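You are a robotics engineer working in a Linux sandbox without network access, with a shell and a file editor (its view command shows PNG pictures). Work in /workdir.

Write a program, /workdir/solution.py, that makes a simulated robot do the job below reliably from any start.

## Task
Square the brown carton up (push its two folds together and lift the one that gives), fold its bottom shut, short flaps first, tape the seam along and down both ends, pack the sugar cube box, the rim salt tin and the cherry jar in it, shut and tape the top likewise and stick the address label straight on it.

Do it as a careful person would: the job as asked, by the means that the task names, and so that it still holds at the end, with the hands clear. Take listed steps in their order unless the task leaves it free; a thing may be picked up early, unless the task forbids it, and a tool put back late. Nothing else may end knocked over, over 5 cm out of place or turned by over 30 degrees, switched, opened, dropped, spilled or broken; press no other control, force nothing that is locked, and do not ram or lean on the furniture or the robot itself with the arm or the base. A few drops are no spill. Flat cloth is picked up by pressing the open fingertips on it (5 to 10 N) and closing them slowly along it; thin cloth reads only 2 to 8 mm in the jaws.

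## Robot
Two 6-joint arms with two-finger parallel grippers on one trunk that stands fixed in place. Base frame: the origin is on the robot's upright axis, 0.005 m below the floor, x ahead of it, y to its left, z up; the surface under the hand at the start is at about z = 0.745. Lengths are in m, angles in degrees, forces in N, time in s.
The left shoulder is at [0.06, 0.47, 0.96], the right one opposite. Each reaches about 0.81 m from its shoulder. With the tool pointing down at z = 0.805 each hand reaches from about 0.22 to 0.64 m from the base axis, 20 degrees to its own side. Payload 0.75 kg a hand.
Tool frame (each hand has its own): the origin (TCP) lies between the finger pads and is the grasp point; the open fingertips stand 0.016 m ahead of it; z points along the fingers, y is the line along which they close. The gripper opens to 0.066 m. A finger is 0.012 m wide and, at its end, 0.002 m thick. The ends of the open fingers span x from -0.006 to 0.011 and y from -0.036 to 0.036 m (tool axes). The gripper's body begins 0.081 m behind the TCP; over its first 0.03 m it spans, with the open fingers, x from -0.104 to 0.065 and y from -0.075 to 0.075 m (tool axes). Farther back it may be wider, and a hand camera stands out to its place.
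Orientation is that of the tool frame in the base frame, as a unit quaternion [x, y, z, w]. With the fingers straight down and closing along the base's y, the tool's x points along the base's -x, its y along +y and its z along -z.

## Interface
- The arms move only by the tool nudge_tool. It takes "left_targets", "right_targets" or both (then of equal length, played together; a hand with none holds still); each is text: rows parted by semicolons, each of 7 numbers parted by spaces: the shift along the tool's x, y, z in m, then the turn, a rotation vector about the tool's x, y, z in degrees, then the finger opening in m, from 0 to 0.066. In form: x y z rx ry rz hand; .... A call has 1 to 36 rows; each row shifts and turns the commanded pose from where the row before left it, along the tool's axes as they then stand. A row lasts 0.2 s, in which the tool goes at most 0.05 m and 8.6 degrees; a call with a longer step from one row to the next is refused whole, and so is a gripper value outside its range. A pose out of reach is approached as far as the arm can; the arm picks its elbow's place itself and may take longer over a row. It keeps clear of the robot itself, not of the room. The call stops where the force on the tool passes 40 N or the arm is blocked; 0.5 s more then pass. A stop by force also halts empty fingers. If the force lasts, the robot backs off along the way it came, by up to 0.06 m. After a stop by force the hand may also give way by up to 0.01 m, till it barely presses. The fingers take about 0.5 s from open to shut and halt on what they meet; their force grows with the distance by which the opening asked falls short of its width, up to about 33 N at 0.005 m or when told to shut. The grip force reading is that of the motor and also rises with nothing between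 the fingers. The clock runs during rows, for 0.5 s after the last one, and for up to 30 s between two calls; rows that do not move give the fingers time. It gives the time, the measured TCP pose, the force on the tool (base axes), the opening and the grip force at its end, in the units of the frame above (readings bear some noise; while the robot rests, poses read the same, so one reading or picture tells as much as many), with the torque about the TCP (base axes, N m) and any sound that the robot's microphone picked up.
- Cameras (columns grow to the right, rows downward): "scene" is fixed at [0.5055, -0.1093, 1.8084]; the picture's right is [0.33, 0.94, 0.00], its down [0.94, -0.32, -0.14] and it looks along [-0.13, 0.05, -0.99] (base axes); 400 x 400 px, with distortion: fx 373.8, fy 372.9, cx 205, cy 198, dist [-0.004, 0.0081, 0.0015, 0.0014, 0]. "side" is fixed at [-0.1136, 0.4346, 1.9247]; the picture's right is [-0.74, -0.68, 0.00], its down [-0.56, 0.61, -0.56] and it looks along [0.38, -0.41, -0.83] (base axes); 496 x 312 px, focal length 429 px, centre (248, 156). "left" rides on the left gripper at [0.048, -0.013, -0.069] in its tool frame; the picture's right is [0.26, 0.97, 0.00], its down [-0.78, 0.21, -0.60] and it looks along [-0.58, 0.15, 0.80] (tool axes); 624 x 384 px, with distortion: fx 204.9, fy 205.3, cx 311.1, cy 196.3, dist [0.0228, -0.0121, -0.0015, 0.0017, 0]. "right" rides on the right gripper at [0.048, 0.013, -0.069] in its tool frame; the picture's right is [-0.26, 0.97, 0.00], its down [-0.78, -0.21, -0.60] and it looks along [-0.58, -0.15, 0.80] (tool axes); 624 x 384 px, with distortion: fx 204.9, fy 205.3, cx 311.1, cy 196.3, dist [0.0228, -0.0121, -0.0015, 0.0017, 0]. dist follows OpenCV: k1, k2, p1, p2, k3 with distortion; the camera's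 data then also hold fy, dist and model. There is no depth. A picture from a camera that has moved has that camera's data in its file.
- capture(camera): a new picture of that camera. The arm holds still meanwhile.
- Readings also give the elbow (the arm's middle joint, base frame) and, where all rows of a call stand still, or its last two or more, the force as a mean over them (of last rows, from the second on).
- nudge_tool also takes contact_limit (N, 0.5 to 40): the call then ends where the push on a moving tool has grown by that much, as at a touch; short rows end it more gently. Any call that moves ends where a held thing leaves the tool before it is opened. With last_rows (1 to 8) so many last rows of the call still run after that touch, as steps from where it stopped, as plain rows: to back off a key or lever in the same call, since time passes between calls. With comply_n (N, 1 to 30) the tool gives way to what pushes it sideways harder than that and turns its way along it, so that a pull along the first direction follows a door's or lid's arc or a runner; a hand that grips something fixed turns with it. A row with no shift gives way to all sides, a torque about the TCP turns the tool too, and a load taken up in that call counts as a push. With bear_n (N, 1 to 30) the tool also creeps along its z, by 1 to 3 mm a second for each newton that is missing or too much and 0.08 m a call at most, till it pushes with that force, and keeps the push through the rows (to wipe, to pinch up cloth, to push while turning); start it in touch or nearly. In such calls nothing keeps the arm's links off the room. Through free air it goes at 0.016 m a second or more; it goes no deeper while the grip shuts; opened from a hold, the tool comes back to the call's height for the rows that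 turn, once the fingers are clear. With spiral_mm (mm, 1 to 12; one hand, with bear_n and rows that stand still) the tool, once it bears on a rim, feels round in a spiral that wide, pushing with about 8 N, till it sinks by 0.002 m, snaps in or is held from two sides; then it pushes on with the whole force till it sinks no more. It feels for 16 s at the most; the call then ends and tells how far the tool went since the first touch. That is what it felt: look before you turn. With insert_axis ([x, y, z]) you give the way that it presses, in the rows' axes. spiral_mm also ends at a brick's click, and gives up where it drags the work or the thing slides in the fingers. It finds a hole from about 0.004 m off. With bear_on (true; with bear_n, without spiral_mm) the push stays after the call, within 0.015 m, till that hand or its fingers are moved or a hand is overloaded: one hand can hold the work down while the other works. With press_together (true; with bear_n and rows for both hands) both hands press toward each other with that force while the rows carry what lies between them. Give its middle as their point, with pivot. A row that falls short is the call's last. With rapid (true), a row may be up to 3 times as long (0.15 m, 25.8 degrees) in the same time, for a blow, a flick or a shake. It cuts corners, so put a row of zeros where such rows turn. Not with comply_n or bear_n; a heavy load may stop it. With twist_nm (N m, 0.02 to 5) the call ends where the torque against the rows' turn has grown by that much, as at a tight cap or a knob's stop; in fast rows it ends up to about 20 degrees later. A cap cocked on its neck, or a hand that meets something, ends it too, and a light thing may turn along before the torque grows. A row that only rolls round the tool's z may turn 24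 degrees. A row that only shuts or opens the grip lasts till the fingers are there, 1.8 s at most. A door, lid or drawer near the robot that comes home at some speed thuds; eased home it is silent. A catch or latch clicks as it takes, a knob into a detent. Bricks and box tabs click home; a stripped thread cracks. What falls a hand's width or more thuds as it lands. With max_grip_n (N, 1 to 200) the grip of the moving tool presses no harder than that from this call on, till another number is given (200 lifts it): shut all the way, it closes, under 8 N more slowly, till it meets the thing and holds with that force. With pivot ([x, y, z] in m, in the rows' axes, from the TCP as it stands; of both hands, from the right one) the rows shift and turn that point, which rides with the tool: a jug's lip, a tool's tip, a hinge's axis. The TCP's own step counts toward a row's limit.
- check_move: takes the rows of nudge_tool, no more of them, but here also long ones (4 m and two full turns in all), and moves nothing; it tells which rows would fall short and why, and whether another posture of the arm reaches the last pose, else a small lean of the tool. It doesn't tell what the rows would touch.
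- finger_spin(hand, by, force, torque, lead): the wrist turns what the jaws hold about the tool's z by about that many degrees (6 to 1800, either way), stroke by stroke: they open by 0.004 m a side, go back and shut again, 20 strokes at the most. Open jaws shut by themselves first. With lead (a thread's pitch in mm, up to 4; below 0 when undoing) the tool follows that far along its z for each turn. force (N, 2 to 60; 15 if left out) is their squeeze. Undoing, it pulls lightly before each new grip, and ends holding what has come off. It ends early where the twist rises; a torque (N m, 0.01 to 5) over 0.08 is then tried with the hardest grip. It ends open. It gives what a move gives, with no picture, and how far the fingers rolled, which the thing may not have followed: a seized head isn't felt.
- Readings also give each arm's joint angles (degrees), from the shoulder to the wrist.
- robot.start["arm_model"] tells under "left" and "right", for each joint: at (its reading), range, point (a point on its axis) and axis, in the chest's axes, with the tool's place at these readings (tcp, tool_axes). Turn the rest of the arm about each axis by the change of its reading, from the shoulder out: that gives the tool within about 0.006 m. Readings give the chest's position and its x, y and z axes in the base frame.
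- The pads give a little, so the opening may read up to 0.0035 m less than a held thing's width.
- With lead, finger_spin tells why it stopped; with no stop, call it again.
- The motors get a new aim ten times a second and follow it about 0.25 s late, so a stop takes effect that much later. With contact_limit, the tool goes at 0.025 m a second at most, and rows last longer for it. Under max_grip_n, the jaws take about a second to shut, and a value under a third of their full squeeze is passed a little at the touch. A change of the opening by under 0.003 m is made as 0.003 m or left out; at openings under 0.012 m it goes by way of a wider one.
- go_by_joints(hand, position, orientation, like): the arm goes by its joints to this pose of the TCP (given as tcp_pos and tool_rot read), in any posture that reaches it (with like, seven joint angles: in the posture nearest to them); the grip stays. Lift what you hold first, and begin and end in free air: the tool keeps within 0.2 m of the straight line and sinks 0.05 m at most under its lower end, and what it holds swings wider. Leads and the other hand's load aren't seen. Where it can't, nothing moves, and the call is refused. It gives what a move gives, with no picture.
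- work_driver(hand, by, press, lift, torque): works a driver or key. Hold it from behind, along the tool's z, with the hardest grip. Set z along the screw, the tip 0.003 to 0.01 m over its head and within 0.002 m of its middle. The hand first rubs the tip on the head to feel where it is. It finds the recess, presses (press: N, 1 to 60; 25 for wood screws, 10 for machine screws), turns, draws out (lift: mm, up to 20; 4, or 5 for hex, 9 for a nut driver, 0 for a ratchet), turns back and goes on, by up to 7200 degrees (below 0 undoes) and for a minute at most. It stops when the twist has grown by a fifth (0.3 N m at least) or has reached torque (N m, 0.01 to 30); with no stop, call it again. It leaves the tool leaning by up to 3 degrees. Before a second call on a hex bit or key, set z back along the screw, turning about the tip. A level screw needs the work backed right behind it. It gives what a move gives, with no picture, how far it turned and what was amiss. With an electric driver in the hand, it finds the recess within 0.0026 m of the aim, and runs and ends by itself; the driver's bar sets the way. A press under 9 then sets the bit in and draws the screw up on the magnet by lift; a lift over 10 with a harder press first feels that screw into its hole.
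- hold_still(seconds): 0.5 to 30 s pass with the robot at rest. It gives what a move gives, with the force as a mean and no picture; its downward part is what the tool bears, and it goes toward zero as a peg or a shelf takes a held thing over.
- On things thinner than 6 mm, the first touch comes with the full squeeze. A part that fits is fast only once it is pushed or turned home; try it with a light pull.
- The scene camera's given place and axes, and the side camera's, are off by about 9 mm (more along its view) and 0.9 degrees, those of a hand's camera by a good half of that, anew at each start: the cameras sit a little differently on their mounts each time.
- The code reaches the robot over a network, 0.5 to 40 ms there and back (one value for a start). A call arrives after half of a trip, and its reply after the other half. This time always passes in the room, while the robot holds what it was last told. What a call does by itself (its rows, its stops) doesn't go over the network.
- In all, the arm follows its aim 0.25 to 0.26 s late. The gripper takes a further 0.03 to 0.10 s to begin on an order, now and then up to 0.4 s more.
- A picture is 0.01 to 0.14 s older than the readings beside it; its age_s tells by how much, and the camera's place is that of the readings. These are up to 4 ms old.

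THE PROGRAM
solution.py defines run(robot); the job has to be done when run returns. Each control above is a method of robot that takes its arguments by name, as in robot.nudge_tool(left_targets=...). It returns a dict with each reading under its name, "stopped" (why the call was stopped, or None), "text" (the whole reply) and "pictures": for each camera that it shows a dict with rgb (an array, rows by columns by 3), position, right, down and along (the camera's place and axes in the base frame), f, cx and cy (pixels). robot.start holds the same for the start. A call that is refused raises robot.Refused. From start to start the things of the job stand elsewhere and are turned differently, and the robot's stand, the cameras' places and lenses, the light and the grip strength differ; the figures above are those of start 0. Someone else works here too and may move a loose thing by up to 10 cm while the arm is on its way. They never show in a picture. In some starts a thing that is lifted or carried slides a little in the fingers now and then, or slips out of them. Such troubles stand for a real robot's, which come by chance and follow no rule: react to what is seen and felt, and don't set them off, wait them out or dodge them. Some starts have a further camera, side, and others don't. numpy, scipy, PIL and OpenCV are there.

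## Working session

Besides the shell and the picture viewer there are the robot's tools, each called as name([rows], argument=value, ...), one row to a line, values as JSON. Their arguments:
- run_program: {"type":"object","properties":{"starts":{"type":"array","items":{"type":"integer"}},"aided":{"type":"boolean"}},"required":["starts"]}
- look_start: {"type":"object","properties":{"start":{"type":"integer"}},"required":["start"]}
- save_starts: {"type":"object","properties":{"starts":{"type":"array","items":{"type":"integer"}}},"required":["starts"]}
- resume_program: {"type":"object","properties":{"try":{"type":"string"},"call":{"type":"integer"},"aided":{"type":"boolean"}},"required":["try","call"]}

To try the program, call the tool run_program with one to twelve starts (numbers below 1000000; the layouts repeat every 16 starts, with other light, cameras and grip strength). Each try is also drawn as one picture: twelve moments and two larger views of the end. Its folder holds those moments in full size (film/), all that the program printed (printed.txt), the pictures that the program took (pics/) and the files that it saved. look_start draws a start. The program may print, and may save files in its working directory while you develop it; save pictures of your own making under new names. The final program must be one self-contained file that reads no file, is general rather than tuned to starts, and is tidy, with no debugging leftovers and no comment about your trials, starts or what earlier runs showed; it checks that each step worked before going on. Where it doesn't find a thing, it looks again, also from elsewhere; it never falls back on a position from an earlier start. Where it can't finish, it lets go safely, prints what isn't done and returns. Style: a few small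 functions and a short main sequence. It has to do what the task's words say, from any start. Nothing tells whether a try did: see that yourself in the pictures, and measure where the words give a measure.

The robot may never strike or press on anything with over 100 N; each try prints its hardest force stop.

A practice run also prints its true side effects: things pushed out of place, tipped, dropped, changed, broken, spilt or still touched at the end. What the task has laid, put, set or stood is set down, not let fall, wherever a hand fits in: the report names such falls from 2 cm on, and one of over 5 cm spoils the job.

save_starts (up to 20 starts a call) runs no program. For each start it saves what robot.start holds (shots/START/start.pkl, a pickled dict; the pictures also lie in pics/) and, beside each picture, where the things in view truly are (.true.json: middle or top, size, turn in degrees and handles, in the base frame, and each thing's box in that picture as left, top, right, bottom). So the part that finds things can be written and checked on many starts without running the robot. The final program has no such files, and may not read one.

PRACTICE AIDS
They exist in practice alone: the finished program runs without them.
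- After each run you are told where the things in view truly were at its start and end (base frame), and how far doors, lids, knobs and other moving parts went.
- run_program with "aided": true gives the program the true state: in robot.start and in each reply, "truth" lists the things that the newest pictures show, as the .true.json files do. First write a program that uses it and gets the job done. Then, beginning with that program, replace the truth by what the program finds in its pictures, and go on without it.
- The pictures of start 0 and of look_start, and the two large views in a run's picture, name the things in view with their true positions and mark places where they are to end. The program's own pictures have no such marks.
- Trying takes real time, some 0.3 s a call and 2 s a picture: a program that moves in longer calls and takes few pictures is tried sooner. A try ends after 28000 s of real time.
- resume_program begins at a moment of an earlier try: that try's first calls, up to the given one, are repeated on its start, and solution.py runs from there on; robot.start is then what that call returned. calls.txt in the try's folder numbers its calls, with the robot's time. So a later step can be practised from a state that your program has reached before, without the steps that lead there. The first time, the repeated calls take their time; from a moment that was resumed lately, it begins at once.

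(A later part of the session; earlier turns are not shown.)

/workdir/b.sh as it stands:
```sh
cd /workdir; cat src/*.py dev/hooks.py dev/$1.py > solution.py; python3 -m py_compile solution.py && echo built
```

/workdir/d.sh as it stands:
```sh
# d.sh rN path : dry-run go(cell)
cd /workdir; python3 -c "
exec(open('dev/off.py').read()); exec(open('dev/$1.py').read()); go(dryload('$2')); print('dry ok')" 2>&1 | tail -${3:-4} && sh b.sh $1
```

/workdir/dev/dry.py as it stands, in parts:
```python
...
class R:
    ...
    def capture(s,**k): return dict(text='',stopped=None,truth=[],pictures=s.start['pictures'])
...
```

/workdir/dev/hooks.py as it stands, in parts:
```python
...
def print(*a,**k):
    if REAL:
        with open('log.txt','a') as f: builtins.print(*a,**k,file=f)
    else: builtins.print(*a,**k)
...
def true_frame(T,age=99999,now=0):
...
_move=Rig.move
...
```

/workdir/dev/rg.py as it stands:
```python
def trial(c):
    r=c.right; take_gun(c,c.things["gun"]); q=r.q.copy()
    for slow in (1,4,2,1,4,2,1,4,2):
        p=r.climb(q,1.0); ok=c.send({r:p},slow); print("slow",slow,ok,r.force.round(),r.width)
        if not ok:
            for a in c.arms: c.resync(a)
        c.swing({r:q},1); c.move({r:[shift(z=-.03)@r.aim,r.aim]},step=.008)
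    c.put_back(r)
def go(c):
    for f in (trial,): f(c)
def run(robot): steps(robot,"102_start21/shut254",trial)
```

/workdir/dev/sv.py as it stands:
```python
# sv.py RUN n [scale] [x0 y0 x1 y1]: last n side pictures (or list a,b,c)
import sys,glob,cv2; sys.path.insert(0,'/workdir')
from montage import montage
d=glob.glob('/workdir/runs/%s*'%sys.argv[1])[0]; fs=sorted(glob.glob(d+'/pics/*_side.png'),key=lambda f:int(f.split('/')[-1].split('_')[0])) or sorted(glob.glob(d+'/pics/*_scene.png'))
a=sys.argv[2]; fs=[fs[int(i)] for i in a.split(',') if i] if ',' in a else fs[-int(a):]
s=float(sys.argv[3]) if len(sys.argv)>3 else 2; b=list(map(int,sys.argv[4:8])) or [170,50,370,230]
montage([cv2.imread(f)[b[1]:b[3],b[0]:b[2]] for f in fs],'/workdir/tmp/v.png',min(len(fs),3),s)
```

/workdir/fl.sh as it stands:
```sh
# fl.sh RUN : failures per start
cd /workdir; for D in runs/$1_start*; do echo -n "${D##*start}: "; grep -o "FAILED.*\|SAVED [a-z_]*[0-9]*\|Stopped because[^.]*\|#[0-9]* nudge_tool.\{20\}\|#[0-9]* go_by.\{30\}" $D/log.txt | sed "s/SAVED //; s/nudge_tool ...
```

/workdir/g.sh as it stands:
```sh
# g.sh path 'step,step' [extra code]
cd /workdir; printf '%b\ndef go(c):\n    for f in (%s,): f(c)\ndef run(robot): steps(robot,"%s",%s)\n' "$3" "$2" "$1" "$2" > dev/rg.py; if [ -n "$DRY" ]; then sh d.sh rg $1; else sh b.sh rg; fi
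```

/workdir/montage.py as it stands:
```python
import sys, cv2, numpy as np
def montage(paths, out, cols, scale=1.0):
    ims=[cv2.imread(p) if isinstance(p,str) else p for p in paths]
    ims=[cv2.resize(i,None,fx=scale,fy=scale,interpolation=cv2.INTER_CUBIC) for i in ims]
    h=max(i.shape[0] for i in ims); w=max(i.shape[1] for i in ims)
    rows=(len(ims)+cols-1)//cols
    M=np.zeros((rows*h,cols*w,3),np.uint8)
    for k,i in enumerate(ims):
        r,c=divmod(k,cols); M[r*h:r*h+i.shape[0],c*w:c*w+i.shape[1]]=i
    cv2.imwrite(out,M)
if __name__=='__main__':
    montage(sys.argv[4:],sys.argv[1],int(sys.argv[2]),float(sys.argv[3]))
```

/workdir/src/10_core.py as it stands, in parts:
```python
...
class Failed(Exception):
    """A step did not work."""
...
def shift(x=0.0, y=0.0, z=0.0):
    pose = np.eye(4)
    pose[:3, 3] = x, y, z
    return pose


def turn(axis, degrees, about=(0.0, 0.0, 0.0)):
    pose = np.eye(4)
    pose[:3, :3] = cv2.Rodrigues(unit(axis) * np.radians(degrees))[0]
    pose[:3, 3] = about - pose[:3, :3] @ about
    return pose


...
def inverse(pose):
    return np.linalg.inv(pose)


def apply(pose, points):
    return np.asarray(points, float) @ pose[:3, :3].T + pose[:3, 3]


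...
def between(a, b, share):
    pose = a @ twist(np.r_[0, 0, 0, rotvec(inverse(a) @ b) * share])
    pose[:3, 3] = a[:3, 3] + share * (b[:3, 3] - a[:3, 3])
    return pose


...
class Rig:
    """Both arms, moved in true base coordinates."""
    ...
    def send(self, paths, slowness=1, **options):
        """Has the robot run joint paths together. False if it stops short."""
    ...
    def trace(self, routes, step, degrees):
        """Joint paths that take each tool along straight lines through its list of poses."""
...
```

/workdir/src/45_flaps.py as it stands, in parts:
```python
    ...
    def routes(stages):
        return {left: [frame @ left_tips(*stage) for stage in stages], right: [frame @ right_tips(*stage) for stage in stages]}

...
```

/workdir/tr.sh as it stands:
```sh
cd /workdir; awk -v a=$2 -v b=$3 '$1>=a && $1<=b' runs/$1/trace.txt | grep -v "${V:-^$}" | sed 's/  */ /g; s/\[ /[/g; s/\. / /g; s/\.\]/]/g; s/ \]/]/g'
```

run_program(starts=[0,3,6,14,23,24,27,28,31], aided=true)

```text
start 0: the program ran to its end; ended at 599 s after 298 calls; force stops 5, the hardest at 50 N; side effects: none; picture: runs/105_start0/film.png
truly, at the start (base frame, m): brown carton middle [0.407, -0.194, 0.746], turned -92.0 degrees; sugar cube box middle [0.505, -0.037, 0.762], turned -11.0 degrees; brown carton inside top [0.357, -0.192, 0.833], turned -92.0 degrees; rim salt tin middle [0.382, 0.242, 0.762], turned -99.0 degrees; cherry jar middle [0.388, -0.016, 0.775], turned -57.0 degrees; address label middle [0.491, 0.12, 0.82], turned -92.0 degrees; label feeder middle [0.517, 0.12, 0.782], turned -92.0 degrees; brown carton left bottom flap middle [0.314, -0.155, 0.753], turned to 0.0 degrees (shut 90.0, open 0.0); brown carton left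 wall middle [0.408, -0.159, 0.753], turned to 2.0 degrees (shut 90.0, open 0.0); brown carton front bottom flap middle [0.308, -0.19, 0.746], turned to 0.0 degrees (shut 90.0, open 0.0); brown carton back bottom flap middle [0.301, -0.36, 0.756], turned to 0.0 degrees (shut 90.0, open 0.0); brown carton back wall middle [0.4, -0.364, 0.756], turned to 178.0 degrees (shut 90.0, open 0.0); brown carton left top flap middle [0.503, -0.163, 0.753], turned to 0.0 degrees (shut 90.0, open 0.0); brown carton front top flap middle [0.506, -0.199, 0.746], turned to 0.0 degrees (shut 90.0, open 0.0); brown carton back top flap middle [0.498, -0.368, 0.756], turned to 0.0 degrees (shut 90.0, open 0.0)
truly, at the end (base frame, m): brown carton middle [0.325, -0.096, 0.747], turned -84.0 degrees; sugar cube box middle [0.513, 0.017, 0.762], turned -10.0 degrees; brown carton inside top [0.275, -0.101, 0.833], turned -84.0 degrees; rim salt tin middle [0.382, 0.242, 0.762], turned -99.0 degrees; cherry jar middle [0.297, 0.074, 0.775], turned -57.0 degrees; address label middle [0.491, 0.12, 0.82], turned -92.0 degrees; brown carton back bottom flap middle [0.234, -0.173, 0.907], turned to -0.4 degrees (shut 90.0, open 0.0); brown carton right bottom flap middle [0.248, -0.261, 0.826], turned to -0.2 degrees (shut 90.0, open 0.0); brown carton back wall middle [0.332, -0.162, 0.907], turned to 113.1 degrees (shut 90.0, open 0.0); brown carton right wall middle [0.342, -0.25, 0.826], turned to 66.9 degrees (shut 90.0, open 0.0); red tape gun middle [0.38, -0.616, 0.774], turned 9.0 degrees; brown carton back top flap middle [0.43, -0.151, 0.909], turned to -2.3 degrees (shut 90.0, open 0.0); brown carton right top flap middle [0.435, -0.232, 0.829], turned to 10.9 degrees (shut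 90.0, open 0.0)
truly, parts that move: brown carton left bottom flap turns from 90 (shut) to 0 (open) degrees: 0 at the start, 0 to 1.8 on the way, 1.2 at the end; brown carton left wall turns from 90 (shut) to 0 (open) degrees: 2 at the start, 2 to 113.8 on the way, 66.9 at the end; brown carton front bottom flap turns from 90 (shut) to 0 (open) degrees: 0 at the start, 0 to 2.5 on the way, 1.1 at the end; brown carton back bottom flap turns from 90 (shut) to 0 (open) degrees: 0 at the start, -0.4 to 0 on the way, -0.4 at the end; brown carton back wall turns from 90 (shut) to 0 (open) degrees: 178 at the start, 66.2 to 178 on the way, 113.1 at the end; brown carton left top flap turns from 90 (shut) to 0 (open) degrees: 0 at the start, -0.1 to 11.4 on the way, 1.1 at the end; brown carton front top flap turns from 90 (shut) to 0 (open) degrees: 0 at the start, -9.3 to 0.2 on the way, -0.3 at the end; brown carton back top flap turns from 90 (shut) to 0 (open) degrees: 0 at the start, -3.5 to 0.8 on the way, -2.3 at the end

start 3: the program ran to its end; ended at 1878 s after 1068 calls; force stops 15, the hardest at 43 N; side effects: none; picture: runs/105_start3/film.png
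truly, at the start (base frame, m): brown carton middle [0.374, -0.162, 0.748], turned -68.0 degrees; sugar cube box middle [0.329, 0.062, 0.763], turned 62.0 degrees; brown carton inside top [0.328, -0.18, 0.835], turned -68.0 degrees; rim salt tin middle [0.456, 0.11, 0.763], turned 39.0 degrees; cherry jar middle [0.566, 0.241, 0.776], turned 96.0 degrees; address label middle [0.573, 0.068, 0.821], turned -73.0 degrees; brown carton left bottom flap middle [0.273, -0.165, 0.755], turned to 0.0 degrees (shut 90.0, open 0.0); brown carton left wall middle [0.361, -0.129, 0.755], turned to 2.0 degrees (shut 90.0, open 0.0); brown carton front bottom flap middle [0.282, -0.199, 0.748], turned to 0.0 degrees (shut 90.0, open 0.0); brown carton left top flap middle [0.449, -0.094, 0.755], turned to 0.0 degrees (shut 90.0, open 0.0); brown carton front top flap middle [0.466, -0.125, 0.748], turned to 0.0 degrees (shut 90.0, open 0.0); label feeder middle [0.597, 0.076, 0.784], turned -73.0 degrees; brown carton back bottom flap middle [0.345, -0.356, 0.758], turned to 0.0 degrees (shut 90.0, open 0.0); brown carton back wall middle [0.437, -0.32, 0.758], turned to 178.0 degrees (shut 90.0, open 0.0); brown carton back top flap middle [0.529, -0.283, 0.758], turned to 0.0 degrees (shut 90.0, open 0.0)
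truly, at the end (base frame, m): brown carton middle [0.465, -0.126, 0.804], turned -48.0 degrees; address label middle [0.422, -0.148, 0.861], turned -138.0 degrees; brown carton right top flap middle [0.452, -0.239, 0.855], turned to 89.9 degrees (shut 90.0, open 0.0); red tape gun middle [0.483, -0.556, 0.775], turned -13.0 degrees; brown carton back top flap middle [0.363, -0.209, 0.859], turned to 90.1 degrees (shut 90.0, open 0.0); brown carton right wall middle [0.479, -0.272, 0.804], turned to 92.0 degrees (shut 90.0, open 0.0); brown carton front top flap middle [0.432, -0.155, 0.859], turned to 90.1 degrees (shut 90.0, open 0.0); brown carton back wall middle [0.331, -0.237, 0.804], turned to 88.0 degrees (shut 90.0, open 0.0)
truly, parts that move: brown carton left bottom flap turns from 90 (shut) to 0 (open) degrees: 0 at the start, -0.3 to 108.2 on the way, 89.8 at the end; brown carton left wall turns from 90 (shut) to 0 (open) degrees: 2 at the start, 2 to 135 on the way, 92 at the end; brown carton front bottom flap turns from 90 (shut) to 0 (open) degrees: 0 at the start, -0.1 to 90.3 on the way, 90 at the end; brown carton left top flap turns from 90 (shut) to 0 (open) degrees: 0 at the start, 0 to 105.8 on the way, 89.9 at the end; brown carton front top flap turns from 90 (shut) to 0 (open) degrees: 0 at the start, 0 to 90.3 on the way, 90.1 at the end; brown carton back bottom flap turns from 90 (shut) to 0 (open) degrees: 0 at the start, -0.7 to 90.3 on the way, 90 at the end; brown carton back wall turns from 90 (shut) to 0 (open) degrees: 178 at the start, 45 to 178 on the way, 88 at the end; brown carton back top flap turns from 90 (shut) to 0 (open) degrees: 0 at the start, -0.8 to 90.3 on the way, 90.1 at the end

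start 6: the program ran to its end; ended at 694 s after 350 calls; force stops 7, the hardest at 40 N; side effects: none; picture: runs/105_start6/film.png
truly, at the start (base frame, m): brown carton middle [0.332, -0.089, 0.746], turned -99.0 degrees; sugar cube box middle [0.272, 0.153, 0.761], turned -134.0 degrees; brown carton inside top [0.283, -0.082, 0.833], turned -99.0 degrees; rim salt tin middle [0.368, 0.335, 0.761], turned 2.0 degrees; cherry jar middle [0.362, 0.087, 0.774], turned 25.0 degrees; address label middle [0.496, 0.126, 0.82], turned -114.0 degrees; brown carton left wall middle [0.338, -0.055, 0.753], turned to 2.0 degrees (shut 90.0, open 0.0); brown carton left top flap middle [0.431, -0.069, 0.753], turned to 0.0 degrees (shut 90.0, open 0.0); brown carton front top flap middle [0.43, -0.105, 0.746], turned to 0.0 degrees (shut 90.0, open 0.0); brown carton left bottom flap middle [0.244, -0.04, 0.753], turned to 0.0 degrees (shut 90.0, open 0.0); brown carton front bottom flap middle [0.235, -0.074, 0.746], turned to 0.0 degrees (shut 90.0, open 0.0); label feeder middle [0.519, 0.116, 0.782], turned -114.0 degrees; brown carton back wall middle [0.306, -0.257, 0.756], turned to 178.0 degrees (shut 90.0, open 0.0); brown carton back top flap middle [0.404, -0.272, 0.756], turned to 0.0 degrees (shut 90.0, open 0.0); brown carton back bottom flap middle [0.208, -0.242, 0.756], turned to 0.0 degrees (shut 90.0, open 0.0); leaflet middle [0.622, -0.214, 0.877], turned -96.0 degrees
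truly, at the end (base frame, m): brown carton middle [0.314, -0.133, 0.746], turned -89.0 degrees; sugar cube box middle [0.272, 0.153, 0.761], turned -134.0 degrees; rim salt tin middle [0.368, 0.335, 0.761], turned 2.0 degrees; cherry jar middle [0.362, 0.118, 0.774], turned 26.0 degrees; address label middle [0.496, 0.126, 0.82], turned -114.0 degrees; brown carton right bottom flap middle [0.222, -0.254, 0.833], turned to -1.2 degrees (shut 90.0, open 0.0); brown carton right wall middle [0.317, -0.252, 0.833], turned to 91.8 degrees (shut 90.0, open 0.0); brown carton back bottom flap middle [0.216, -0.129, 0.92], turned to 0.2 degrees (shut 90.0, open 0.0); brown carton back wall middle [0.314, -0.127, 0.92], turned to 88.2 degrees (shut 90.0, open 0.0); brown carton right top flap middle [0.412, -0.251, 0.833], turned to -1.1 degrees (shut 90.0, open 0.0); red tape gun middle [0.365, -0.613, 0.773], turned 20.0 degrees
truly, parts that move: brown carton left wall turns from 90 (shut) to 0 (open) degrees: 2 at the start, 2 to 135 on the way, 91.8 at the end; brown carton left top flap turns from 90 (shut) to 0 (open) degrees: 0 at the start, 0 to 4.8 on the way, 1 at the end; brown carton front top flap turns from 90 (shut) to 0 (open) degrees: 0 at the start, 0 to 0.8 on the way, 0.2 at the end; brown carton left bottom flap turns from 90 (shut) to 0 (open) degrees: 0 at the start, -0.9 to 0.2 on the way, 0 at the end; brown carton front bottom flap turns from 90 (shut) to 0 (open) degrees: 0 at the start, 0 to 1.7 on the way, 1 at the end; brown carton back wall turns from 90 (shut) to 0 (open) degrees: 178 at the start, 45 to 178 on the way, 88.2 at the end; brown carton back top flap turns from 90 (shut) to 0 (open) degrees: 0 at the start, -0.4 to 2.7 on the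 way, -0.3 at the end; brown carton back bottom flap turns from 90 (shut) to 0 (open) degrees: 0 at the start, 0 to 0.2 on the way, 0.2 at the end

start 14: the program ran to its end; ended at 385 s after 248 calls; force stops 4, the hardest at 47 N; side effects: none; picture: runs/105_start14/film.png
truly, at the start (base frame, m): brown carton middle [0.339, -0.093, 0.738], turned -91.0 degrees; sugar cube box middle [0.24, 0.155, 0.753], turned -91.0 degrees; brown carton inside top [0.289, -0.092, 0.824], turned -91.0 degrees; rim salt tin middle [0.388, 0.073, 0.753], turned -108.0 degrees; cherry jar middle [0.471, 0.057, 0.766], turned 162.0 degrees; address label middle [0.451, 0.179, 0.811], turned -91.0 degrees; label feeder middle [0.477, 0.179, 0.773], turned -91.0 degrees; brown carton left wall middle [0.34, -0.058, 0.744], turned to 2.0 degrees (shut 90.0, open 0.0); brown carton left bottom flap middle [0.245, -0.055, 0.744], turned to 0.0 degrees (shut 90.0, open 0.0); brown carton front bottom flap middle [0.24, -0.09, 0.738], turned to 0.0 degrees (shut 90.0, open 0.0); brown carton left top flap middle [0.435, -0.06, 0.744], turned to 0.0 degrees (shut 90.0, open 0.0); brown carton back bottom flap middle [0.236, -0.26, 0.747], turned to 0.0 degrees (shut 90.0, open 0.0); brown carton front top flap middle [0.438, -0.095, 0.738], turned to 0.0 degrees (shut 90.0, open 0.0); brown carton back wall middle [0.334, -0.263, 0.747], turned to 178.0 degrees (shut 90.0, open 0.0); brown carton right bottom flap middle [0.239, -0.295, 0.741], turned to -0.0 degrees (shut 90.0, open 0.0); brown carton right wall middle [0.334, -0.298, 0.741], turned to 2.0 degrees (shut 90.0, open 0.0)
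truly, at the end (base frame, m): brown carton middle [0.376, -0.098, 0.738], turned -76.0 degrees; sugar cube box middle [0.24, 0.155, 0.753], turned -91.0 degrees; brown carton inside top [0.327, -0.11, 0.824], turned -76.0 degrees; rim salt tin middle [0.388, 0.073, 0.753], turned -108.0 degrees; cherry jar middle [0.468, 0.073, 0.766], turned 159.0 degrees; address label middle [0.451, 0.179, 0.811], turned -91.0 degrees; brown carton back bottom flap middle [0.318, -0.283, 0.779], turned to 0.0 degrees (shut 90.0, open 0.0); brown carton right bottom flap middle [0.331, -0.318, 0.756], turned to -0.2 degrees (shut 90.0, open 0.0)
truly, parts that move: brown carton left wall turns from 90 (shut) to 0 (open) degrees: 2 at the start, 2 to 64.5 on the way, 12.8 at the end; brown carton left bottom flap turns from 90 (shut) to 0 (open) degrees: 0 at the start, 0 to 0 on the way, -0 at the end; brown carton front bottom flap turns from 90 (shut) to 0 (open) degrees: 0 at the start, 0 to 0.1 on the way, 0.1 at the end; brown carton left top flap turns from 90 (shut) to 0 (open) degrees: 0 at the start, 0 to 1.6 on the way, 0.7 at the end; brown carton back bottom flap turns from 90 (shut) to 0 (open) degrees: 0 at the start, 0 to 0 on the way, 0 at the end; brown carton front top flap turns from 90 (shut) to 0 (open) degrees: 0 at the start, 0 to 0 on the way, 0 at the end; brown carton back wall turns from 90 (shut) to 0 (open) degrees: 178 at the start, 115.5 to 178 on the way, 167.2 at the end; brown carton right bottom flap turns from 90 (shut) to 0 (open) degrees: -0 at the start, -0.2 to -0 on the way, -0.2 at the end

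start 23: the program ran to its end; ended at 635 s after 313 calls; force stops 6, the hardest at 40 N; side effects: none; picture: runs/105_start23/film.png
truly, at the start (base frame, m): brown carton middle [0.26, -0.151, 0.741], turned -95.0 degrees; sugar cube box middle [0.337, 0.034, 0.756], turned 32.0 degrees; brown carton inside top [0.211, -0.146, 0.828], turned -95.0 degrees; rim salt tin middle [0.329, 0.149, 0.756], turned 19.0 degrees; cherry jar middle [0.441, -0.05, 0.769], turned -137.0 degrees; address label middle [0.537, 0.08, 0.814], turned -132.0 degrees; label feeder middle [0.556, 0.062, 0.777], turned -132.0 degrees; brown carton left top flap middle [0.358, -0.125, 0.748], turned to 0.0 degrees (shut 90.0, open 0.0); brown carton left wall middle [0.264, -0.116, 0.748], turned to 2.0 degrees (shut 90.0, open 0.0); brown carton front top flap middle [0.359, -0.16, 0.741], turned to 0.0 degrees (shut 90.0, open 0.0); brown carton left bottom flap middle [0.169, -0.107, 0.748], turned to 0.0 degrees (shut 90.0, open 0.0); brown carton back top flap middle [0.343, -0.329, 0.751], turned to 0.0 degrees (shut 90.0, open 0.0); brown carton front bottom flap middle [0.162, -0.142, 0.741], turned to 0.0 degrees (shut 90.0, open 0.0); brown carton back wall middle [0.244, -0.32, 0.751], turned to 178.0 degrees (shut 90.0, open 0.0); brown carton back bottom flap middle [0.146, -0.311, 0.751], turned to 0.0 degrees (shut 90.0, open 0.0)
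truly, at the end (base frame, m): brown carton middle [0.321, -0.088, 0.741], turned -85.0 degrees; sugar cube box middle [0.336, 0.075, 0.756], turned 23.0 degrees; rim salt tin middle [0.329, 0.149, 0.756], turned 19.0 degrees; cherry jar middle [0.548, -0.136, 0.769], turned -120.0 degrees; address label middle [0.537, 0.08, 0.814], turned -132.0 degrees; brown carton right bottom flap middle [0.238, -0.243, 0.823], turned to -0.0 degrees (shut 90.0, open 0.0); brown carton back bottom flap middle [0.226, -0.148, 0.906], turned to 0.1 degrees (shut 90.0, open 0.0); brown carton right wall middle [0.333, -0.236, 0.823], turned to 72.0 degrees (shut 90.0, open 0.0); brown carton back wall middle [0.325, -0.14, 0.907], turned to 108.0 degrees (shut 90.0, open 0.0)
truly, parts that move: brown carton left top flap turns from 90 (shut) to 0 (open) degrees: 0 at the start, -0.4 to 5.3 on the way, 4 at the end; brown carton left wall turns from 90 (shut) to 0 (open) degrees: 2 at the start, 2 to 110.8 on the way, 72 at the end; brown carton front top flap turns from 90 (shut) to 0 (open) degrees: 0 at the start, -11 to 0.8 on the way, -0.4 at the end; brown carton left bottom flap turns from 90 (shut) to 0 (open) degrees: 0 at the start, 0 to 1.6 on the way, 1 at the end; brown carton back top flap turns from 90 (shut) to 0 (open) degrees: 0 at the start, -3.7 to 0.4 on the way, -2.5 at the end; brown carton front bottom flap turns from 90 (shut) to 0 (open) degrees: 0 at the start, 0 to 2.9 on the way, 1.1 at the end; brown carton back wall turns from 90 (shut) to 0 (open) degrees: 178 at the start, 69.2 to 178 on the way, 108 at the end; brown carton back bottom flap turns from 90 (shut) to 0 (open) degrees: 0 at the start, 0 to 0.1 on the way, 0.1 at the end

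start 24: the program ran to its end; ended at 667 s after 348 calls; force stops 4, the hardest at 44 N; side effects: none; picture: runs/105_start24/film.png
truly, at the start (base frame, m): brown carton middle [0.444, -0.218, 0.737], turned -76.0 degrees; sugar cube box middle [0.275, 0.048, 0.752], turned 111.0 degrees; brown carton inside top [0.396, -0.23, 0.823], turned -76.0 degrees; rim salt tin middle [0.368, 0.016, 0.752], turned 179.0 degrees; cherry jar middle [0.333, 0.168, 0.765], turned -142.0 degrees; address label middle [0.481, 0.074, 0.81], turned -76.0 degrees; brown carton left bottom flap middle [0.344, -0.207, 0.743], turned to 0.0 degrees (shut 90.0, open 0.0); brown carton front bottom flap middle [0.348, -0.242, 0.737], turned to 0.0 degrees (shut 90.0, open 0.0); label feeder middle [0.506, 0.08, 0.772], turned -76.0 degrees; brown carton left wall middle [0.436, -0.184, 0.743], turned to 2.0 degrees (shut 90.0, open 0.0); brown carton back bottom flap middle [0.389, -0.407, 0.746], turned to 0.0 degrees (shut 90.0, open 0.0); brown carton back wall middle [0.485, -0.383, 0.746], turned to 178.0 degrees (shut 90.0, open 0.0); brown carton left top flap middle [0.528, -0.161, 0.743], turned to 0.0 degrees (shut 90.0, open 0.0); brown carton right bottom flap middle [0.401, -0.44, 0.74], turned to -0.0 degrees (shut 90.0, open 0.0); brown carton front top flap middle [0.54, -0.195, 0.737], turned to 0.0 degrees (shut 90.0, open 0.0); brown carton right wall middle [0.493, -0.417, 0.74], turned to 2.0 degrees (shut 90.0, open 0.0)
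truly, at the end (base frame, m): brown carton middle [0.342, -0.171, 0.737], turned -81.0 degrees; sugar cube box middle [0.275, 0.048, 0.752], turned 111.0 degrees; rim salt tin middle [0.392, 0.148, 0.752], turned 134.0 degrees; cherry jar middle [0.333, 0.168, 0.765], turned -142.0 degrees; address label middle [0.481, 0.074, 0.81], turned -76.0 degrees; brown carton back bottom flap middle [0.248, -0.211, 0.908], turned to 0.3 degrees (shut 90.0, open 0.0); brown carton right bottom flap middle [0.27, -0.319, 0.822], turned to 0.1 degrees (shut 90.0, open 0.0); brown carton back wall middle [0.346, -0.195, 0.909], turned to 98.3 degrees (shut 90.0, open 0.0); brown carton right wall middle [0.363, -0.304, 0.822], turned to 81.7 degrees (shut 90.0, open 0.0); brown carton back top flap middle [0.443, -0.179, 0.909], turned to -0.5 degrees (shut 90.0, open 0.0); brown carton right top flap middle [0.457, -0.289, 0.822], turned to -1.4 degrees (shut 90.0, open 0.0)
truly, parts that move: brown carton left bottom flap turns from 90 (shut) to 0 (open) degrees: 0 at the start, -0.6 to 1.2 on the way, 1.2 at the end; brown carton front bottom flap turns from 90 (shut) to 0 (open) degrees: 0 at the start, 0 to 0.7 on the way, 0.5 at the end; brown carton left wall turns from 90 (shut) to 0 (open) degrees: 2 at the start, 2 to 135 on the way, 81.7 at the end; brown carton back bottom flap turns from 90 (shut) to 0 (open) degrees: 0 at the start, 0 to 0.3 on the way, 0.3 at the end; brown carton back wall turns from 90 (shut) to 0 (open) degrees: 178 at the start, 45 to 178 on the way, 98.3 at the end; brown carton left top flap turns from 90 (shut) to 0 (open) degrees: 0 at the start, -0.2 to 3 on the way, 1.3 at the end; brown carton right bottom flap turns from 90 (shut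) to 0 (open) degrees: -0 at the start, -0.3 to 0.1 on the way, 0.1 at the end; brown carton front top flap turns from 90 (shut) to 0 (open) degrees: 0 at the start, 0 to 1.6 on the way, 0.7 at the end

start 27: the program ran to its end; ended at 1459 s after 798 calls; force stops 0; side effects: none; picture: runs/105_start27/film.png
truly, at the start (base frame, m): brown carton middle [0.422, -0.202, 0.746], turned -116.0 degrees; sugar cube box middle [0.411, 0.032, 0.761], turned 36.0 degrees; brown carton inside top [0.377, -0.18, 0.833], turned -116.0 degrees; rim salt tin middle [0.476, 0.147, 0.761], turned 161.0 degrees; cherry jar middle [0.373, 0.178, 0.774], turned -94.0 degrees; address label middle [0.576, 0.119, 0.82], turned -118.0 degrees; brown carton left bottom flap middle [0.352, -0.129, 0.753], turned to 0.0 degrees (shut 90.0, open 0.0); brown carton front bottom flap middle [0.333, -0.159, 0.746], turned to 0.0 degrees (shut 90.0, open 0.0); brown carton left wall middle [0.437, -0.17, 0.753], turned to 2.0 degrees (shut 90.0, open 0.0); brown carton back bottom flap middle [0.26, -0.313, 0.756], turned to 0.0 degrees (shut 90.0, open 0.0); label feeder middle [0.599, 0.107, 0.782], turned -118.0 degrees; brown carton back wall middle [0.349, -0.355, 0.756], turned to 178.0 degrees (shut 90.0, open 0.0); brown carton right bottom flap middle [0.248, -0.346, 0.749], turned to -0.0 degrees (shut 90.0, open 0.0); brown carton left top flap middle [0.523, -0.211, 0.753], turned to 0.0 degrees (shut 90.0, open 0.0); brown carton front top flap middle [0.511, -0.244, 0.746], turned to 0.0 degrees (shut 90.0, open 0.0); brown carton back top flap middle [0.438, -0.398, 0.756], turned to 0.0 degrees (shut 90.0, open 0.0)
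truly, at the end (base frame, m): brown carton middle [0.49, -0.114, 0.802], turned -45.0 degrees; address label middle [0.446, -0.136, 0.859], turned -132.0 degrees; brown carton back top flap middle [0.394, -0.202, 0.857], turned to 90.1 degrees (shut 90.0, open 0.0); red tape gun middle [0.318, -0.629, 0.773], turned 2.0 degrees; brown carton right top flap middle [0.484, -0.228, 0.854], turned to 89.8 degrees (shut 90.0, open 0.0); brown carton back wall middle [0.364, -0.233, 0.802], turned to 88.2 degrees (shut 90.0, open 0.0)
truly, parts that move: brown carton left bottom flap turns from 90 (shut) to 0 (open) degrees: 0 at the start, 0 to 106.1 on the way, 89.7 at the end; brown carton front bottom flap turns from 90 (shut) to 0 (open) degrees: 0 at the start, -0.2 to 90.3 on the way, 90 at the end; brown carton left wall turns from 90 (shut) to 0 (open) degrees: 2 at the start, 2 to 135 on the way, 91.8 at the end; brown carton back bottom flap turns from 90 (shut) to 0 (open) degrees: 0 at the start, -0.5 to 90.3 on the way, 90 at the end; brown carton back wall turns from 90 (shut) to 0 (open) degrees: 178 at the start, 45 to 178 on the way, 88.2 at the end; brown carton right bottom flap turns from 90 (shut) to 0 (open) degrees: -0 at the start, -0 to 106.6 on the way, 89.7 at the end; brown carton left top flap turns from 90 (shut) to 0 (open) degrees: 0 at the start, 0 to 108.3 on the way, 89.8 at the end; brown carton front top flap turns from 90 (shut) to 0 (open) degrees: 0 at the start, -0.8 to 90.3 on the way, 90.1 at the end

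start 28: the program ran to its end; ended at 637 s after 438 calls; force stops 22, the hardest at 45 N; side effects: none; picture: runs/105_start28/film.png
truly, at the start (base frame, m): brown carton middle [0.382, -0.264, 0.742], turned -102.0 degrees; sugar cube box middle [0.381, 0.129, 0.757], turned -148.0 degrees; brown carton inside top [0.334, -0.254, 0.828], turned -102.0 degrees; rim salt tin middle [0.513, 0.12, 0.757], turned 7.0 degrees; cherry jar middle [0.453, 0.032, 0.77], turned 77.0 degrees; address label middle [0.54, -0.016, 0.815], turned -102.0 degrees; brown carton left wall middle [0.389, -0.23, 0.749], turned to 2.0 degrees (shut 90.0, open 0.0); brown carton left bottom flap middle [0.296, -0.211, 0.749], turned to 0.0 degrees (shut 90.0, open 0.0); brown carton front bottom flap middle [0.285, -0.244, 0.742], turned to 0.0 degrees (shut 90.0, open 0.0); brown carton back wall middle [0.348, -0.431, 0.752], turned to 178.0 degrees (shut 90.0, open 0.0); brown carton back bottom flap middle [0.251, -0.411, 0.752], turned to 0.0 degrees (shut 90.0, open 0.0); brown carton left top flap middle [0.482, -0.249, 0.749], turned to 0.0 degrees (shut 90.0, open 0.0); brown carton front top flap middle [0.479, -0.284, 0.742], turned to 0.0 degrees (shut 90.0, open 0.0); brown carton back top flap middle [0.445, -0.451, 0.752], turned to 0.0 degrees (shut 90.0, open 0.0); label feeder middle [0.566, -0.021, 0.777], turned -102.0 degrees
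truly, at the end (base frame, m): brown carton middle [0.322, -0.15, 0.742], turned -91.0 degrees; sugar cube box middle [0.381, 0.129, 0.757], turned -148.0 degrees; brown carton inside top [0.273, -0.149, 0.828], turned -91.0 degrees; rim salt tin middle [0.513, 0.12, 0.757], turned 7.0 degrees; cherry jar middle [0.461, 0.086, 0.77], turned 72.0 degrees; address label middle [0.547, 0.0, 0.815], turned -109.0 degrees; brown carton back top flap middle [0.417, -0.308, 0.815], turned to -1.1 degrees (shut 90.0, open 0.0); brown carton back wall middle [0.319, -0.305, 0.815], turned to 156.0 degrees (shut 90.0, open 0.0); brown carton back bottom flap middle [0.22, -0.303, 0.815], turned to -0.7 degrees (shut 90.0, open 0.0); brown carton right top flap middle [0.412, -0.35, 0.777], turned to 1.3 degrees (shut 90.0, open 0.0)
truly, parts that move: brown carton left wall turns from 90 (shut) to 0 (open) degrees: 2 at the start, 2 to 77 on the way, 24 at the end; brown carton left bottom flap turns from 90 (shut) to 0 (open) degrees: 0 at the start, 0 to 3 on the way, 0.1 at the end; brown carton front bottom flap turns from 90 (shut) to 0 (open) degrees: 0 at the start, 0 to 2.1 on the way, 0.8 at the end; brown carton back wall turns from 90 (shut) to 0 (open) degrees: 178 at the start, 103 to 178 on the way, 156 at the end; brown carton back bottom flap turns from 90 (shut) to 0 (open) degrees: 0 at the start, -2.7 to 0.1 on the way, -0.7 at the end; brown carton left top flap turns from 90 (shut) to 0 (open) degrees: 0 at the start, -0.5 to 6.4 on the way, 0.1 at the end; brown carton front top flap turns from 90 (shut) to 0 (open) degrees: 0 at the start, -2.2 to 2 on the way, 0 at the end; brown carton back top flap turns from 90 (shut) to 0 (open) degrees: 0 at the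 start, -4.2 to 1.9 on the way, -1.1 at the end

start 31: the program ran to its end; ended at 876 s after 471 calls; force stops 15, the hardest at 40 N; side effects: none; picture: runs/105_start31/film.png
truly, at the start (base frame, m): brown carton middle [0.398, -0.13, 0.752], turned -97.0 degrees; sugar cube box middle [0.557, 0.156, 0.767], turned 112.0 degrees; brown carton inside top [0.349, -0.124, 0.838], turned -97.0 degrees; rim salt tin middle [0.571, 0.014, 0.767], turned -62.0 degrees; cherry jar middle [0.415, 0.119, 0.78], turned 146.0 degrees; address label middle [0.661, 0.15, 0.825], turned -109.0 degrees; brown carton left bottom flap middle [0.308, -0.084, 0.759], turned to 0.0 degrees (shut 90.0, open 0.0); brown carton front bottom flap middle [0.3, -0.118, 0.752], turned to 0.0 degrees (shut 90.0, open 0.0); brown carton left wall middle [0.402, -0.095, 0.759], turned to 2.0 degrees (shut 90.0, open 0.0); brown carton back bottom flap middle [0.279, -0.287, 0.761], turned to 0.0 degrees (shut 90.0, open 0.0); brown carton back wall middle [0.377, -0.299, 0.761], turned to 178.0 degrees (shut 90.0, open 0.0); brown carton left top flap middle [0.497, -0.107, 0.759], turned to 0.0 degrees (shut 90.0, open 0.0); brown carton front top flap middle [0.496, -0.142, 0.752], turned to 0.0 degrees (shut 90.0, open 0.0); brown carton back top flap middle [0.476, -0.311, 0.761], turned to 0.0 degrees (shut 90.0, open 0.0); label feeder middle [0.686, 0.141, 0.787], turned -109.0 degrees
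truly, at the end (base frame, m): brown carton middle [0.322, -0.072, 0.752], turned -90.0 degrees; sugar cube box middle [0.557, 0.156, 0.767], turned 112.0 degrees; rim salt tin middle [0.582, 0.027, 0.767], turned -69.0 degrees; cherry jar middle [0.414, 0.12, 0.78], turned 146.0 degrees; address label middle [0.661, 0.15, 0.825], turned -109.0 degrees; brown carton right wall middle [0.322, -0.189, 0.839], turned to 93.3 degrees (shut 90.0, open 0.0); red tape gun middle [0.455, -0.595, 0.779], turned -5.0 degrees; brown carton right bottom flap middle [0.227, -0.188, 0.838], turned to 1.5 degrees (shut 90.0, open 0.0); brown carton right top flap middle [0.417, -0.186, 0.838], turned to 3.2 degrees (shut 90.0, open 0.0)
truly, parts that move: brown carton left bottom flap turns from 90 (shut) to 0 (open) degrees: 0 at the start, 0 to 3.3 on the way, 0.4 at the end; brown carton front bottom flap turns from 90 (shut) to 0 (open) degrees: 0 at the start, 0 to 2.4 on the way, 0.9 at the end; brown carton left wall turns from 90 (shut) to 0 (open) degrees: 2 at the start, 2 to 135 on the way, 93.3 at the end; brown carton back bottom flap turns from 90 (shut) to 0 (open) degrees: 0 at the start, -1 to 0.3 on the way, -1 at the end; brown carton back wall turns from 90 (shut) to 0 (open) degrees: 178 at the start, 45 to 178 on the way, 86.7 at the end; brown carton left top flap turns from 90 (shut) to 0 (open) degrees: 0 at the start, 0 to 1.5 on the way, 0.8 at the end; brown carton front top flap turns from 90 (shut) to 0 (open) degrees: 0 at the start, -1.7 to 0.4 on the way, 0.4 at the end; brown carton back top flap turns from 90 (shut) to 0 (open) degrees: 0 at the start, -3.6 to 0.8 on the way, 0.8 at the end
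```

```bash
cd /workdir; W=600 sh fl.sh 105
```

```text
0:  #134 stopped in row 34 ( #137 stopped in row 6 (r #140 stopped in row 7 (r #143 stopped in row 8 (r FAILED a move was cut short [sq, open_flat, move, move, play, play] fail146 #193 stopped in row 10 ( sq217 FAILED there is no room to stand it up [st, make_room, rehearse] fail218 FAILED there is no room to stand it up [st, make_room, rehearse] fail236 FAILED there is no room to stand it up [st, make_room, rehearse] fail254 FAILED there is no room to stand it up [st, make_room, rehearse] fail272 FAILED there is no room to stand it up [st, make_room, rehearse] fail290 Stopped because there is no

14:  #110 stopped in row 5 (r #113 stopped in row 5 (r #116 stopped in row 7 (r #119 stopped in row 7 (r FAILED a move was cut short [sq, open_flat, move, move, play, play] fail122 FAILED there is no room to slide flat [sq, lay_out, rehearse] fail159 FAILED there is no room to slide flat [sq, lay_out, rehearse] fail186 FAILED there is no room to slide flat [sq, lay_out, rehearse] fail213 FAILED there is no room to slide flat [sq, lay_out, rehearse] fail240 Stopped because there is no room to slide flat 

23:  #142 stopped in row 36 ( #145 stopped in row 7 (r #148 stopped in row 11 ( #151 stopped in row 6 (l FAILED a move was cut short [sq, open_flat, move, move, play, play] fail154 #204 stopped in row 10 ( #214 stopped in row 5 (l sq232 FAILED there is no room to stand it up [st, make_room, rehearse] fail233 FAILED there is no room to stand it up [st, make_room, rehearse] fail251 FAILED there is no room to stand it up [st, make_room, rehearse] fail269 FAILED there is no room to stand it up [st, make_room, rehearse] fail287 FAILED there is no room to stand it up [st, make_room, rehearse] fail305 St

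24:  #108 stopped in row 35 ( #111 stopped in row 6 (r #114 stopped in row 9 (r #117 stopped in row 8 (r FAILED a move was cut short [sq, open_flat, move, move, play, play] fail120 FAILED there is no room to move it away [sq, lay_out, make_room, move_away, rehearse] fail163 sq267 FAILED there is no room to stand it up [st, make_room, rehearse] fail268 FAILED there is no room to stand it up [st, make_room, rehearse] fail286 FAILED there is no room to stand it up [st, make_room, rehearse] fail304 FAILED there is no room to stand it up [st, make_room, rehearse] fail322 FAILED there is no room to stan

27:  sq132 st165 cr199 pl228 shut262 tape330 up395 FAILED the hand does not hold the cherry jar [pk, pack, move_away, remove, h, move_good, holds, require] fail488 FAILED the cherry jar has been moved [pk, pack, move_away, remove, h, move_good, reach_good, confirm, require] fail520 pk563 cr580 pl611 shut645 tape703 label772 return_gun784 

28:  #107 stopped in row 36 ( #110 stopped in row 4 (l #113 stopped in row 5 (l #116 stopped in row 5 (l FAILED a move was cut short [sq, open_flat, move, move, play, play] fail119 #171 stopped in row 10 ( #174 stopped in row 9 (l #177 stopped in row 5 (l #183 stopped in row 5 (l #186 stopped in row 9 (l #189 stopped in row 17 ( #193 stopped in row 4 (l FAILED a move was cut short [sq, open_flat, move, move, play, play] fail196 #250 stopped in row 5 (l #253 stopped in row 6 (r #256 stopped in row 9 (l #259 stopped in row 9 (r FAILED a move was cut short [sq, open_flat, move, move, play, play] fail

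3:  #73 stopped in row 10 ( #76 stopped in row 8 (r #79 stopped in row 13 ( #82 stopped in row 13 ( FAILED a move was cut short [sq, open_flat, move, move, play, play] fail85 #133 stopped in row 9 (l #136 stopped in row 23 ( #139 stopped in row 7 (l #142 stopped in row 8 (l FAILED a move was cut short [sq, open_flat, move, move, play, play] fail145 FAILED the fingers do not get down to the table [sq, lay_out, slide_flat, meet_folds, touch_table, touch_table, require] fail182 #270 stopped in row 14 ( #273 stopped in row 8 (r #276 stopped in row 5 (l #279 stopped in row 6 (l FAILED a move was cut s

31:  #76 stopped in row 35 ( #79 stopped in row 6 (r #82 stopped in row 11 ( #85 stopped in row 11 ( FAILED a move was cut short [sq, open_flat, move, move, play, play] fail88 #190 stopped in row 36 ( #193 stopped in row 7 (r #196 stopped in row 11 ( #199 stopped in row 12 ( FAILED a move was cut short [sq, open_flat, move, move, play, play] fail202 #295 stopped in row 36 ( #298 stopped in row 5 (r #301 stopped in row 6 (r #304 stopped in row 8 (r FAILED a move was cut short [sq, open_flat, move, move, play, play] fail307 #361 stopped in row 25 ( #364 stopped in row 9 (r #367 stopped in row 11 ( s

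6:  #112 stopped in row 36 ( #115 stopped in row 8 (r #118 stopped in row 9 (r #121 stopped in row 11 ( FAILED a move was cut short [sq, open_flat, move, move, play, play] fail124 #240 stopped in row 23 ( #243 stopped in row 6 (r #246 stopped in row 6 (r sq269 FAILED there is no room to stand it up [st, make_room, rehearse] fail270 FAILED there is no room to stand it up [st, make_room, rehearse] fail288 FAILED there is no room to stand it up [st, make_room, rehearse] fail306 FAILED there is no room to stand it up [st, make_room, rehearse] fail324 FAILED there is no room to stand it up [st, make_r
```

```bash
cd /workdir; for k in 0 14 23 24 28 3 31 6 27; do echo "== $k"; awk '/FAILED|SAVED square/{f=1} f{n++} n>2{exit} {print}' runs/105_start$k/log.txt | grep -o "?open_flat[^;]*room[^;]*\|#[0-9]* *\(reach\|open_f\).*\|#[0-9]* *err.*" | tail -5 | sed 's/  */ /g; s/\b0\././g; s/\[ /[/g; s/\. / /g; s/\.\]/]/g; s/ fl .*//' | tr '\n' ';'; echo; done; sh tr.sh 105_start31 66 88 | cut -c1-130; python3 dev/sv.py 105_start31 2,3,4 2.4 190 50 390 230
```

```text
== 0
?open_flat 0s [(.398 -.179 1) 0 .09] room 15;#129 reach r[1 -9 -] err [-5 14 2] yaw -.9 th 2;#131 reach r[2 -6 2] err [-6 19 3] yaw -.9 th 28;#133 open_f l[8 4 3] r[1 -4 -] err [-13 11 4] yaw -.9 th 46;#146 err [-4 8 16] yaw .1 th 59;
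== 14
?open_flat 0s [(.381 -.127 15) 0 .06] room 5;#104 reach r[ -13 1] err [-1 13 -2] yaw -.1 th 2;#106 reach r[3 -15 5] err [-1 14 -2] yaw .9 th 28;#108 open_f l[2  3] r[2 -5 ] err [-7 13 -2] yaw .9 th 48;#122 err [7 22 16] yaw .9 th 57;
== 23
?open_flat 0s [(.376 -.178 4) 0 .03] room 15;#137 reach r[1 -10 1] err [4 14 -1] yaw -.1 th 2;#139 reach r[3 -9 4] err [4 18 -1] yaw -.1 th 29;#141 open_f l[6 3 2] r[1 -4 1] err [-3 13 -1] yaw .9 th 48;#154 err [10 36 9] yaw .9 th 71;
== 24
#101 reach r[-1 -15 2] err [3 11 -2] yaw -.9 th 2;#103 reach r[3 -25 8] err [5 15 20] yaw .1 th 2;#105 reach r[3 -15 6] err [5 13 -2] yaw -.9 th 28;#107 open_f l[2 1 1] r[2 -3 6] err [-1 9 -1] yaw .1 th 50;#120 err [11 22 12] yaw .1 th 58;
== 28
?open_flat 0s [(.370 -.192 2) 0 .12] room 15;#102 reach r[-2 -12 1] err [1 16 -] yaw .4 th 2;#104 reach r[3 -12 4] err [1 21 -] yaw .4 th 27;#106 open_f l[8 4 2] r[2 -3 4] err [-3 17 3] yaw .4 th 47;#119 err [3 -3 15] yaw .4 th 54;
== 3
?open_flat 0s [(.378 -.161 22) .025 .03] room 10;#67 reach r[-2 -15 3] err [-6 11 -3] yaw .0 th 2;#69 reach r[1 -17 7] err [-6 12 -3] yaw .0 th 28;#71 open_f l[1 1 2] r[2 -6 3] err [-10 10 -3] yaw .0 th 49;#85 err [5 30 9] yaw .0 th 73;
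== 31
#69 reach r[- -8 -2] err [- 13 1] yaw -1.2 th 2;#71 reach r[1 -13 -2] err [1 24 19] yaw -1.2 th 2;#73 reach r[1 -6 -1] err [2 22 -] yaw -1.2 th 25;#75 open_f l[7 7 3] r[1 -3 -2] err [-5 14 2] yaw -1.2 th 44;#88 err [9 24 11] yaw .8 th 70;
== 6
?open_flat 0s [(.354 -.154 -4) 0 .03] room 7;#107 reach r[- -6 -3] err [- 19 3] yaw .5 th 2;#109 reach r[3 -5 1] err [ 24 2] yaw -.5 th 28;#111 open_f l[7 7 2] r[2 -2 -3] err [-5 16 2] yaw .5 th 47;#124 err [6 39 10] yaw 1.5 th 77;
== 27
?open_flat 0s [(.357 -.176 5) 0 .03] room 14;#108 reach r[1 -8 3] err [-5 15 -4] yaw .2 th 2;#110 reach r[2 -10 5] err [-5 18 -4] yaw .2 th 26;#112 open_f l[11 7 3] r[6 -13 5] err [-6 18 -4] yaw .2 th 42;#115 open_f l[2 4 -6] r[6 7 20] err [-5 2 4] yaw .2 th 110;
66 feel r[394 -432 773] e[-0.8 -0.7 0.9] f[0 0 18] w66.1
67 meet_folds r[396 -418 776] e[-0.3 -0.2 -0.2] f[-11 -4 4] w66.1
68 reach l[416 13 767] e[4.3 2.4 0.1] f[-3 9 11] w30.1 r[397 -405 774] e[-1 -8.2 -2.3] f[-14 -13 5] w66.1
70 reach l[426 23 767] e[13.8 11.7 -0.4] f[0 12 14] w30.1 r[396 -378 846] e[-0.3 -12.8 -2.2] f[12 -13 -2] w66.1
72 reach l[426 23 767] e[13.8 11.7 -0.4] f[0 11 14] w30.1 r[397 -372 847] e[0.6 -6.5 -1.3] f[14 -3 -3] w66.1
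74 open_flat l[409 17 774] e[7.4 6.1 2.8] f[11 -8 -3] w29.4 r[384 -319 886] e[0.7 -2.9 -2.4] f[-12 -8 -1] w66.1
87 open_flat l[432 16 835] e[0.3 1.1 -0.5] f[-2 1 -2] w30.1 r[402 -231 946] e[0.4 -0.6 0] f[1 -1 0] w66.1
```

View /workdir/tmp/v.png

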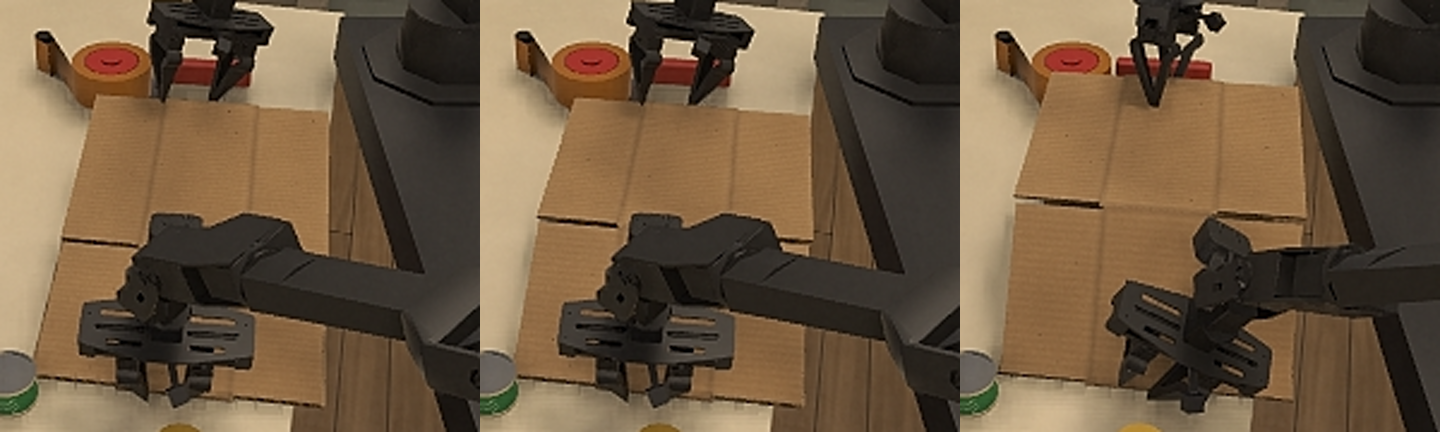

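```bash
cd /workdir; cat > tmp/x.txt <<'E'
_m2=Rig.move
def move(s,routes,*a,**k):
    if isinstance(s,Cell) and sys._getframe(1).f_code.co_name=="open_flat" and len(routes[s.left])>5:
        for i in range(5):
            for sh in (.5,1):
                ok=s.send(s.trace({arm:[between(arm.aim,r[i],sh)] for arm,r in routes.items()},.007,3.5))
                s.robot.capture(camera="right"); s.robot.capture(camera="side"); K,th,fl=true_frame(s.robot.T,2,s.robot.n)
                H=inverse(K@shift(.12+.085*np.cos(np.radians(th)),.085*np.sin(np.radians(th))))
                G=inverse(K@shift(-.12-.085*np.cos(np.radians(th)),-.085*np.sin(np.radians(th)))@turn(Z,th-90))
                print(44+8*i+8*sh,"th %.0f tilt %.1f"%(th,np.degrees(K[2,0])),"r",(apply(H@s.right.pose,[(0,y,.016) for y in(-.033,.033)])*1e3).round().ravel(),s.right.force.round(),((s.right.pose-s.right.aim)[:3,3]*1e3).round(),"l",(apply(G@s.left.pose,[(0,y,.016) for y in(-.015,.015)])*1e3).round().ravel(),s.left.force.round(),((s.left.pose-s.left.aim)[:3,3]*1e3).round(),fl)
                if not ok: raise Failed("x")
        raise Failed("y")
    _move(s,routes,*a,**k)
Rig.move=move
E
sh g.sh 105_start31/survey37 'square_up' "$(cat tmp/x.txt)"
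```

```text
built
```

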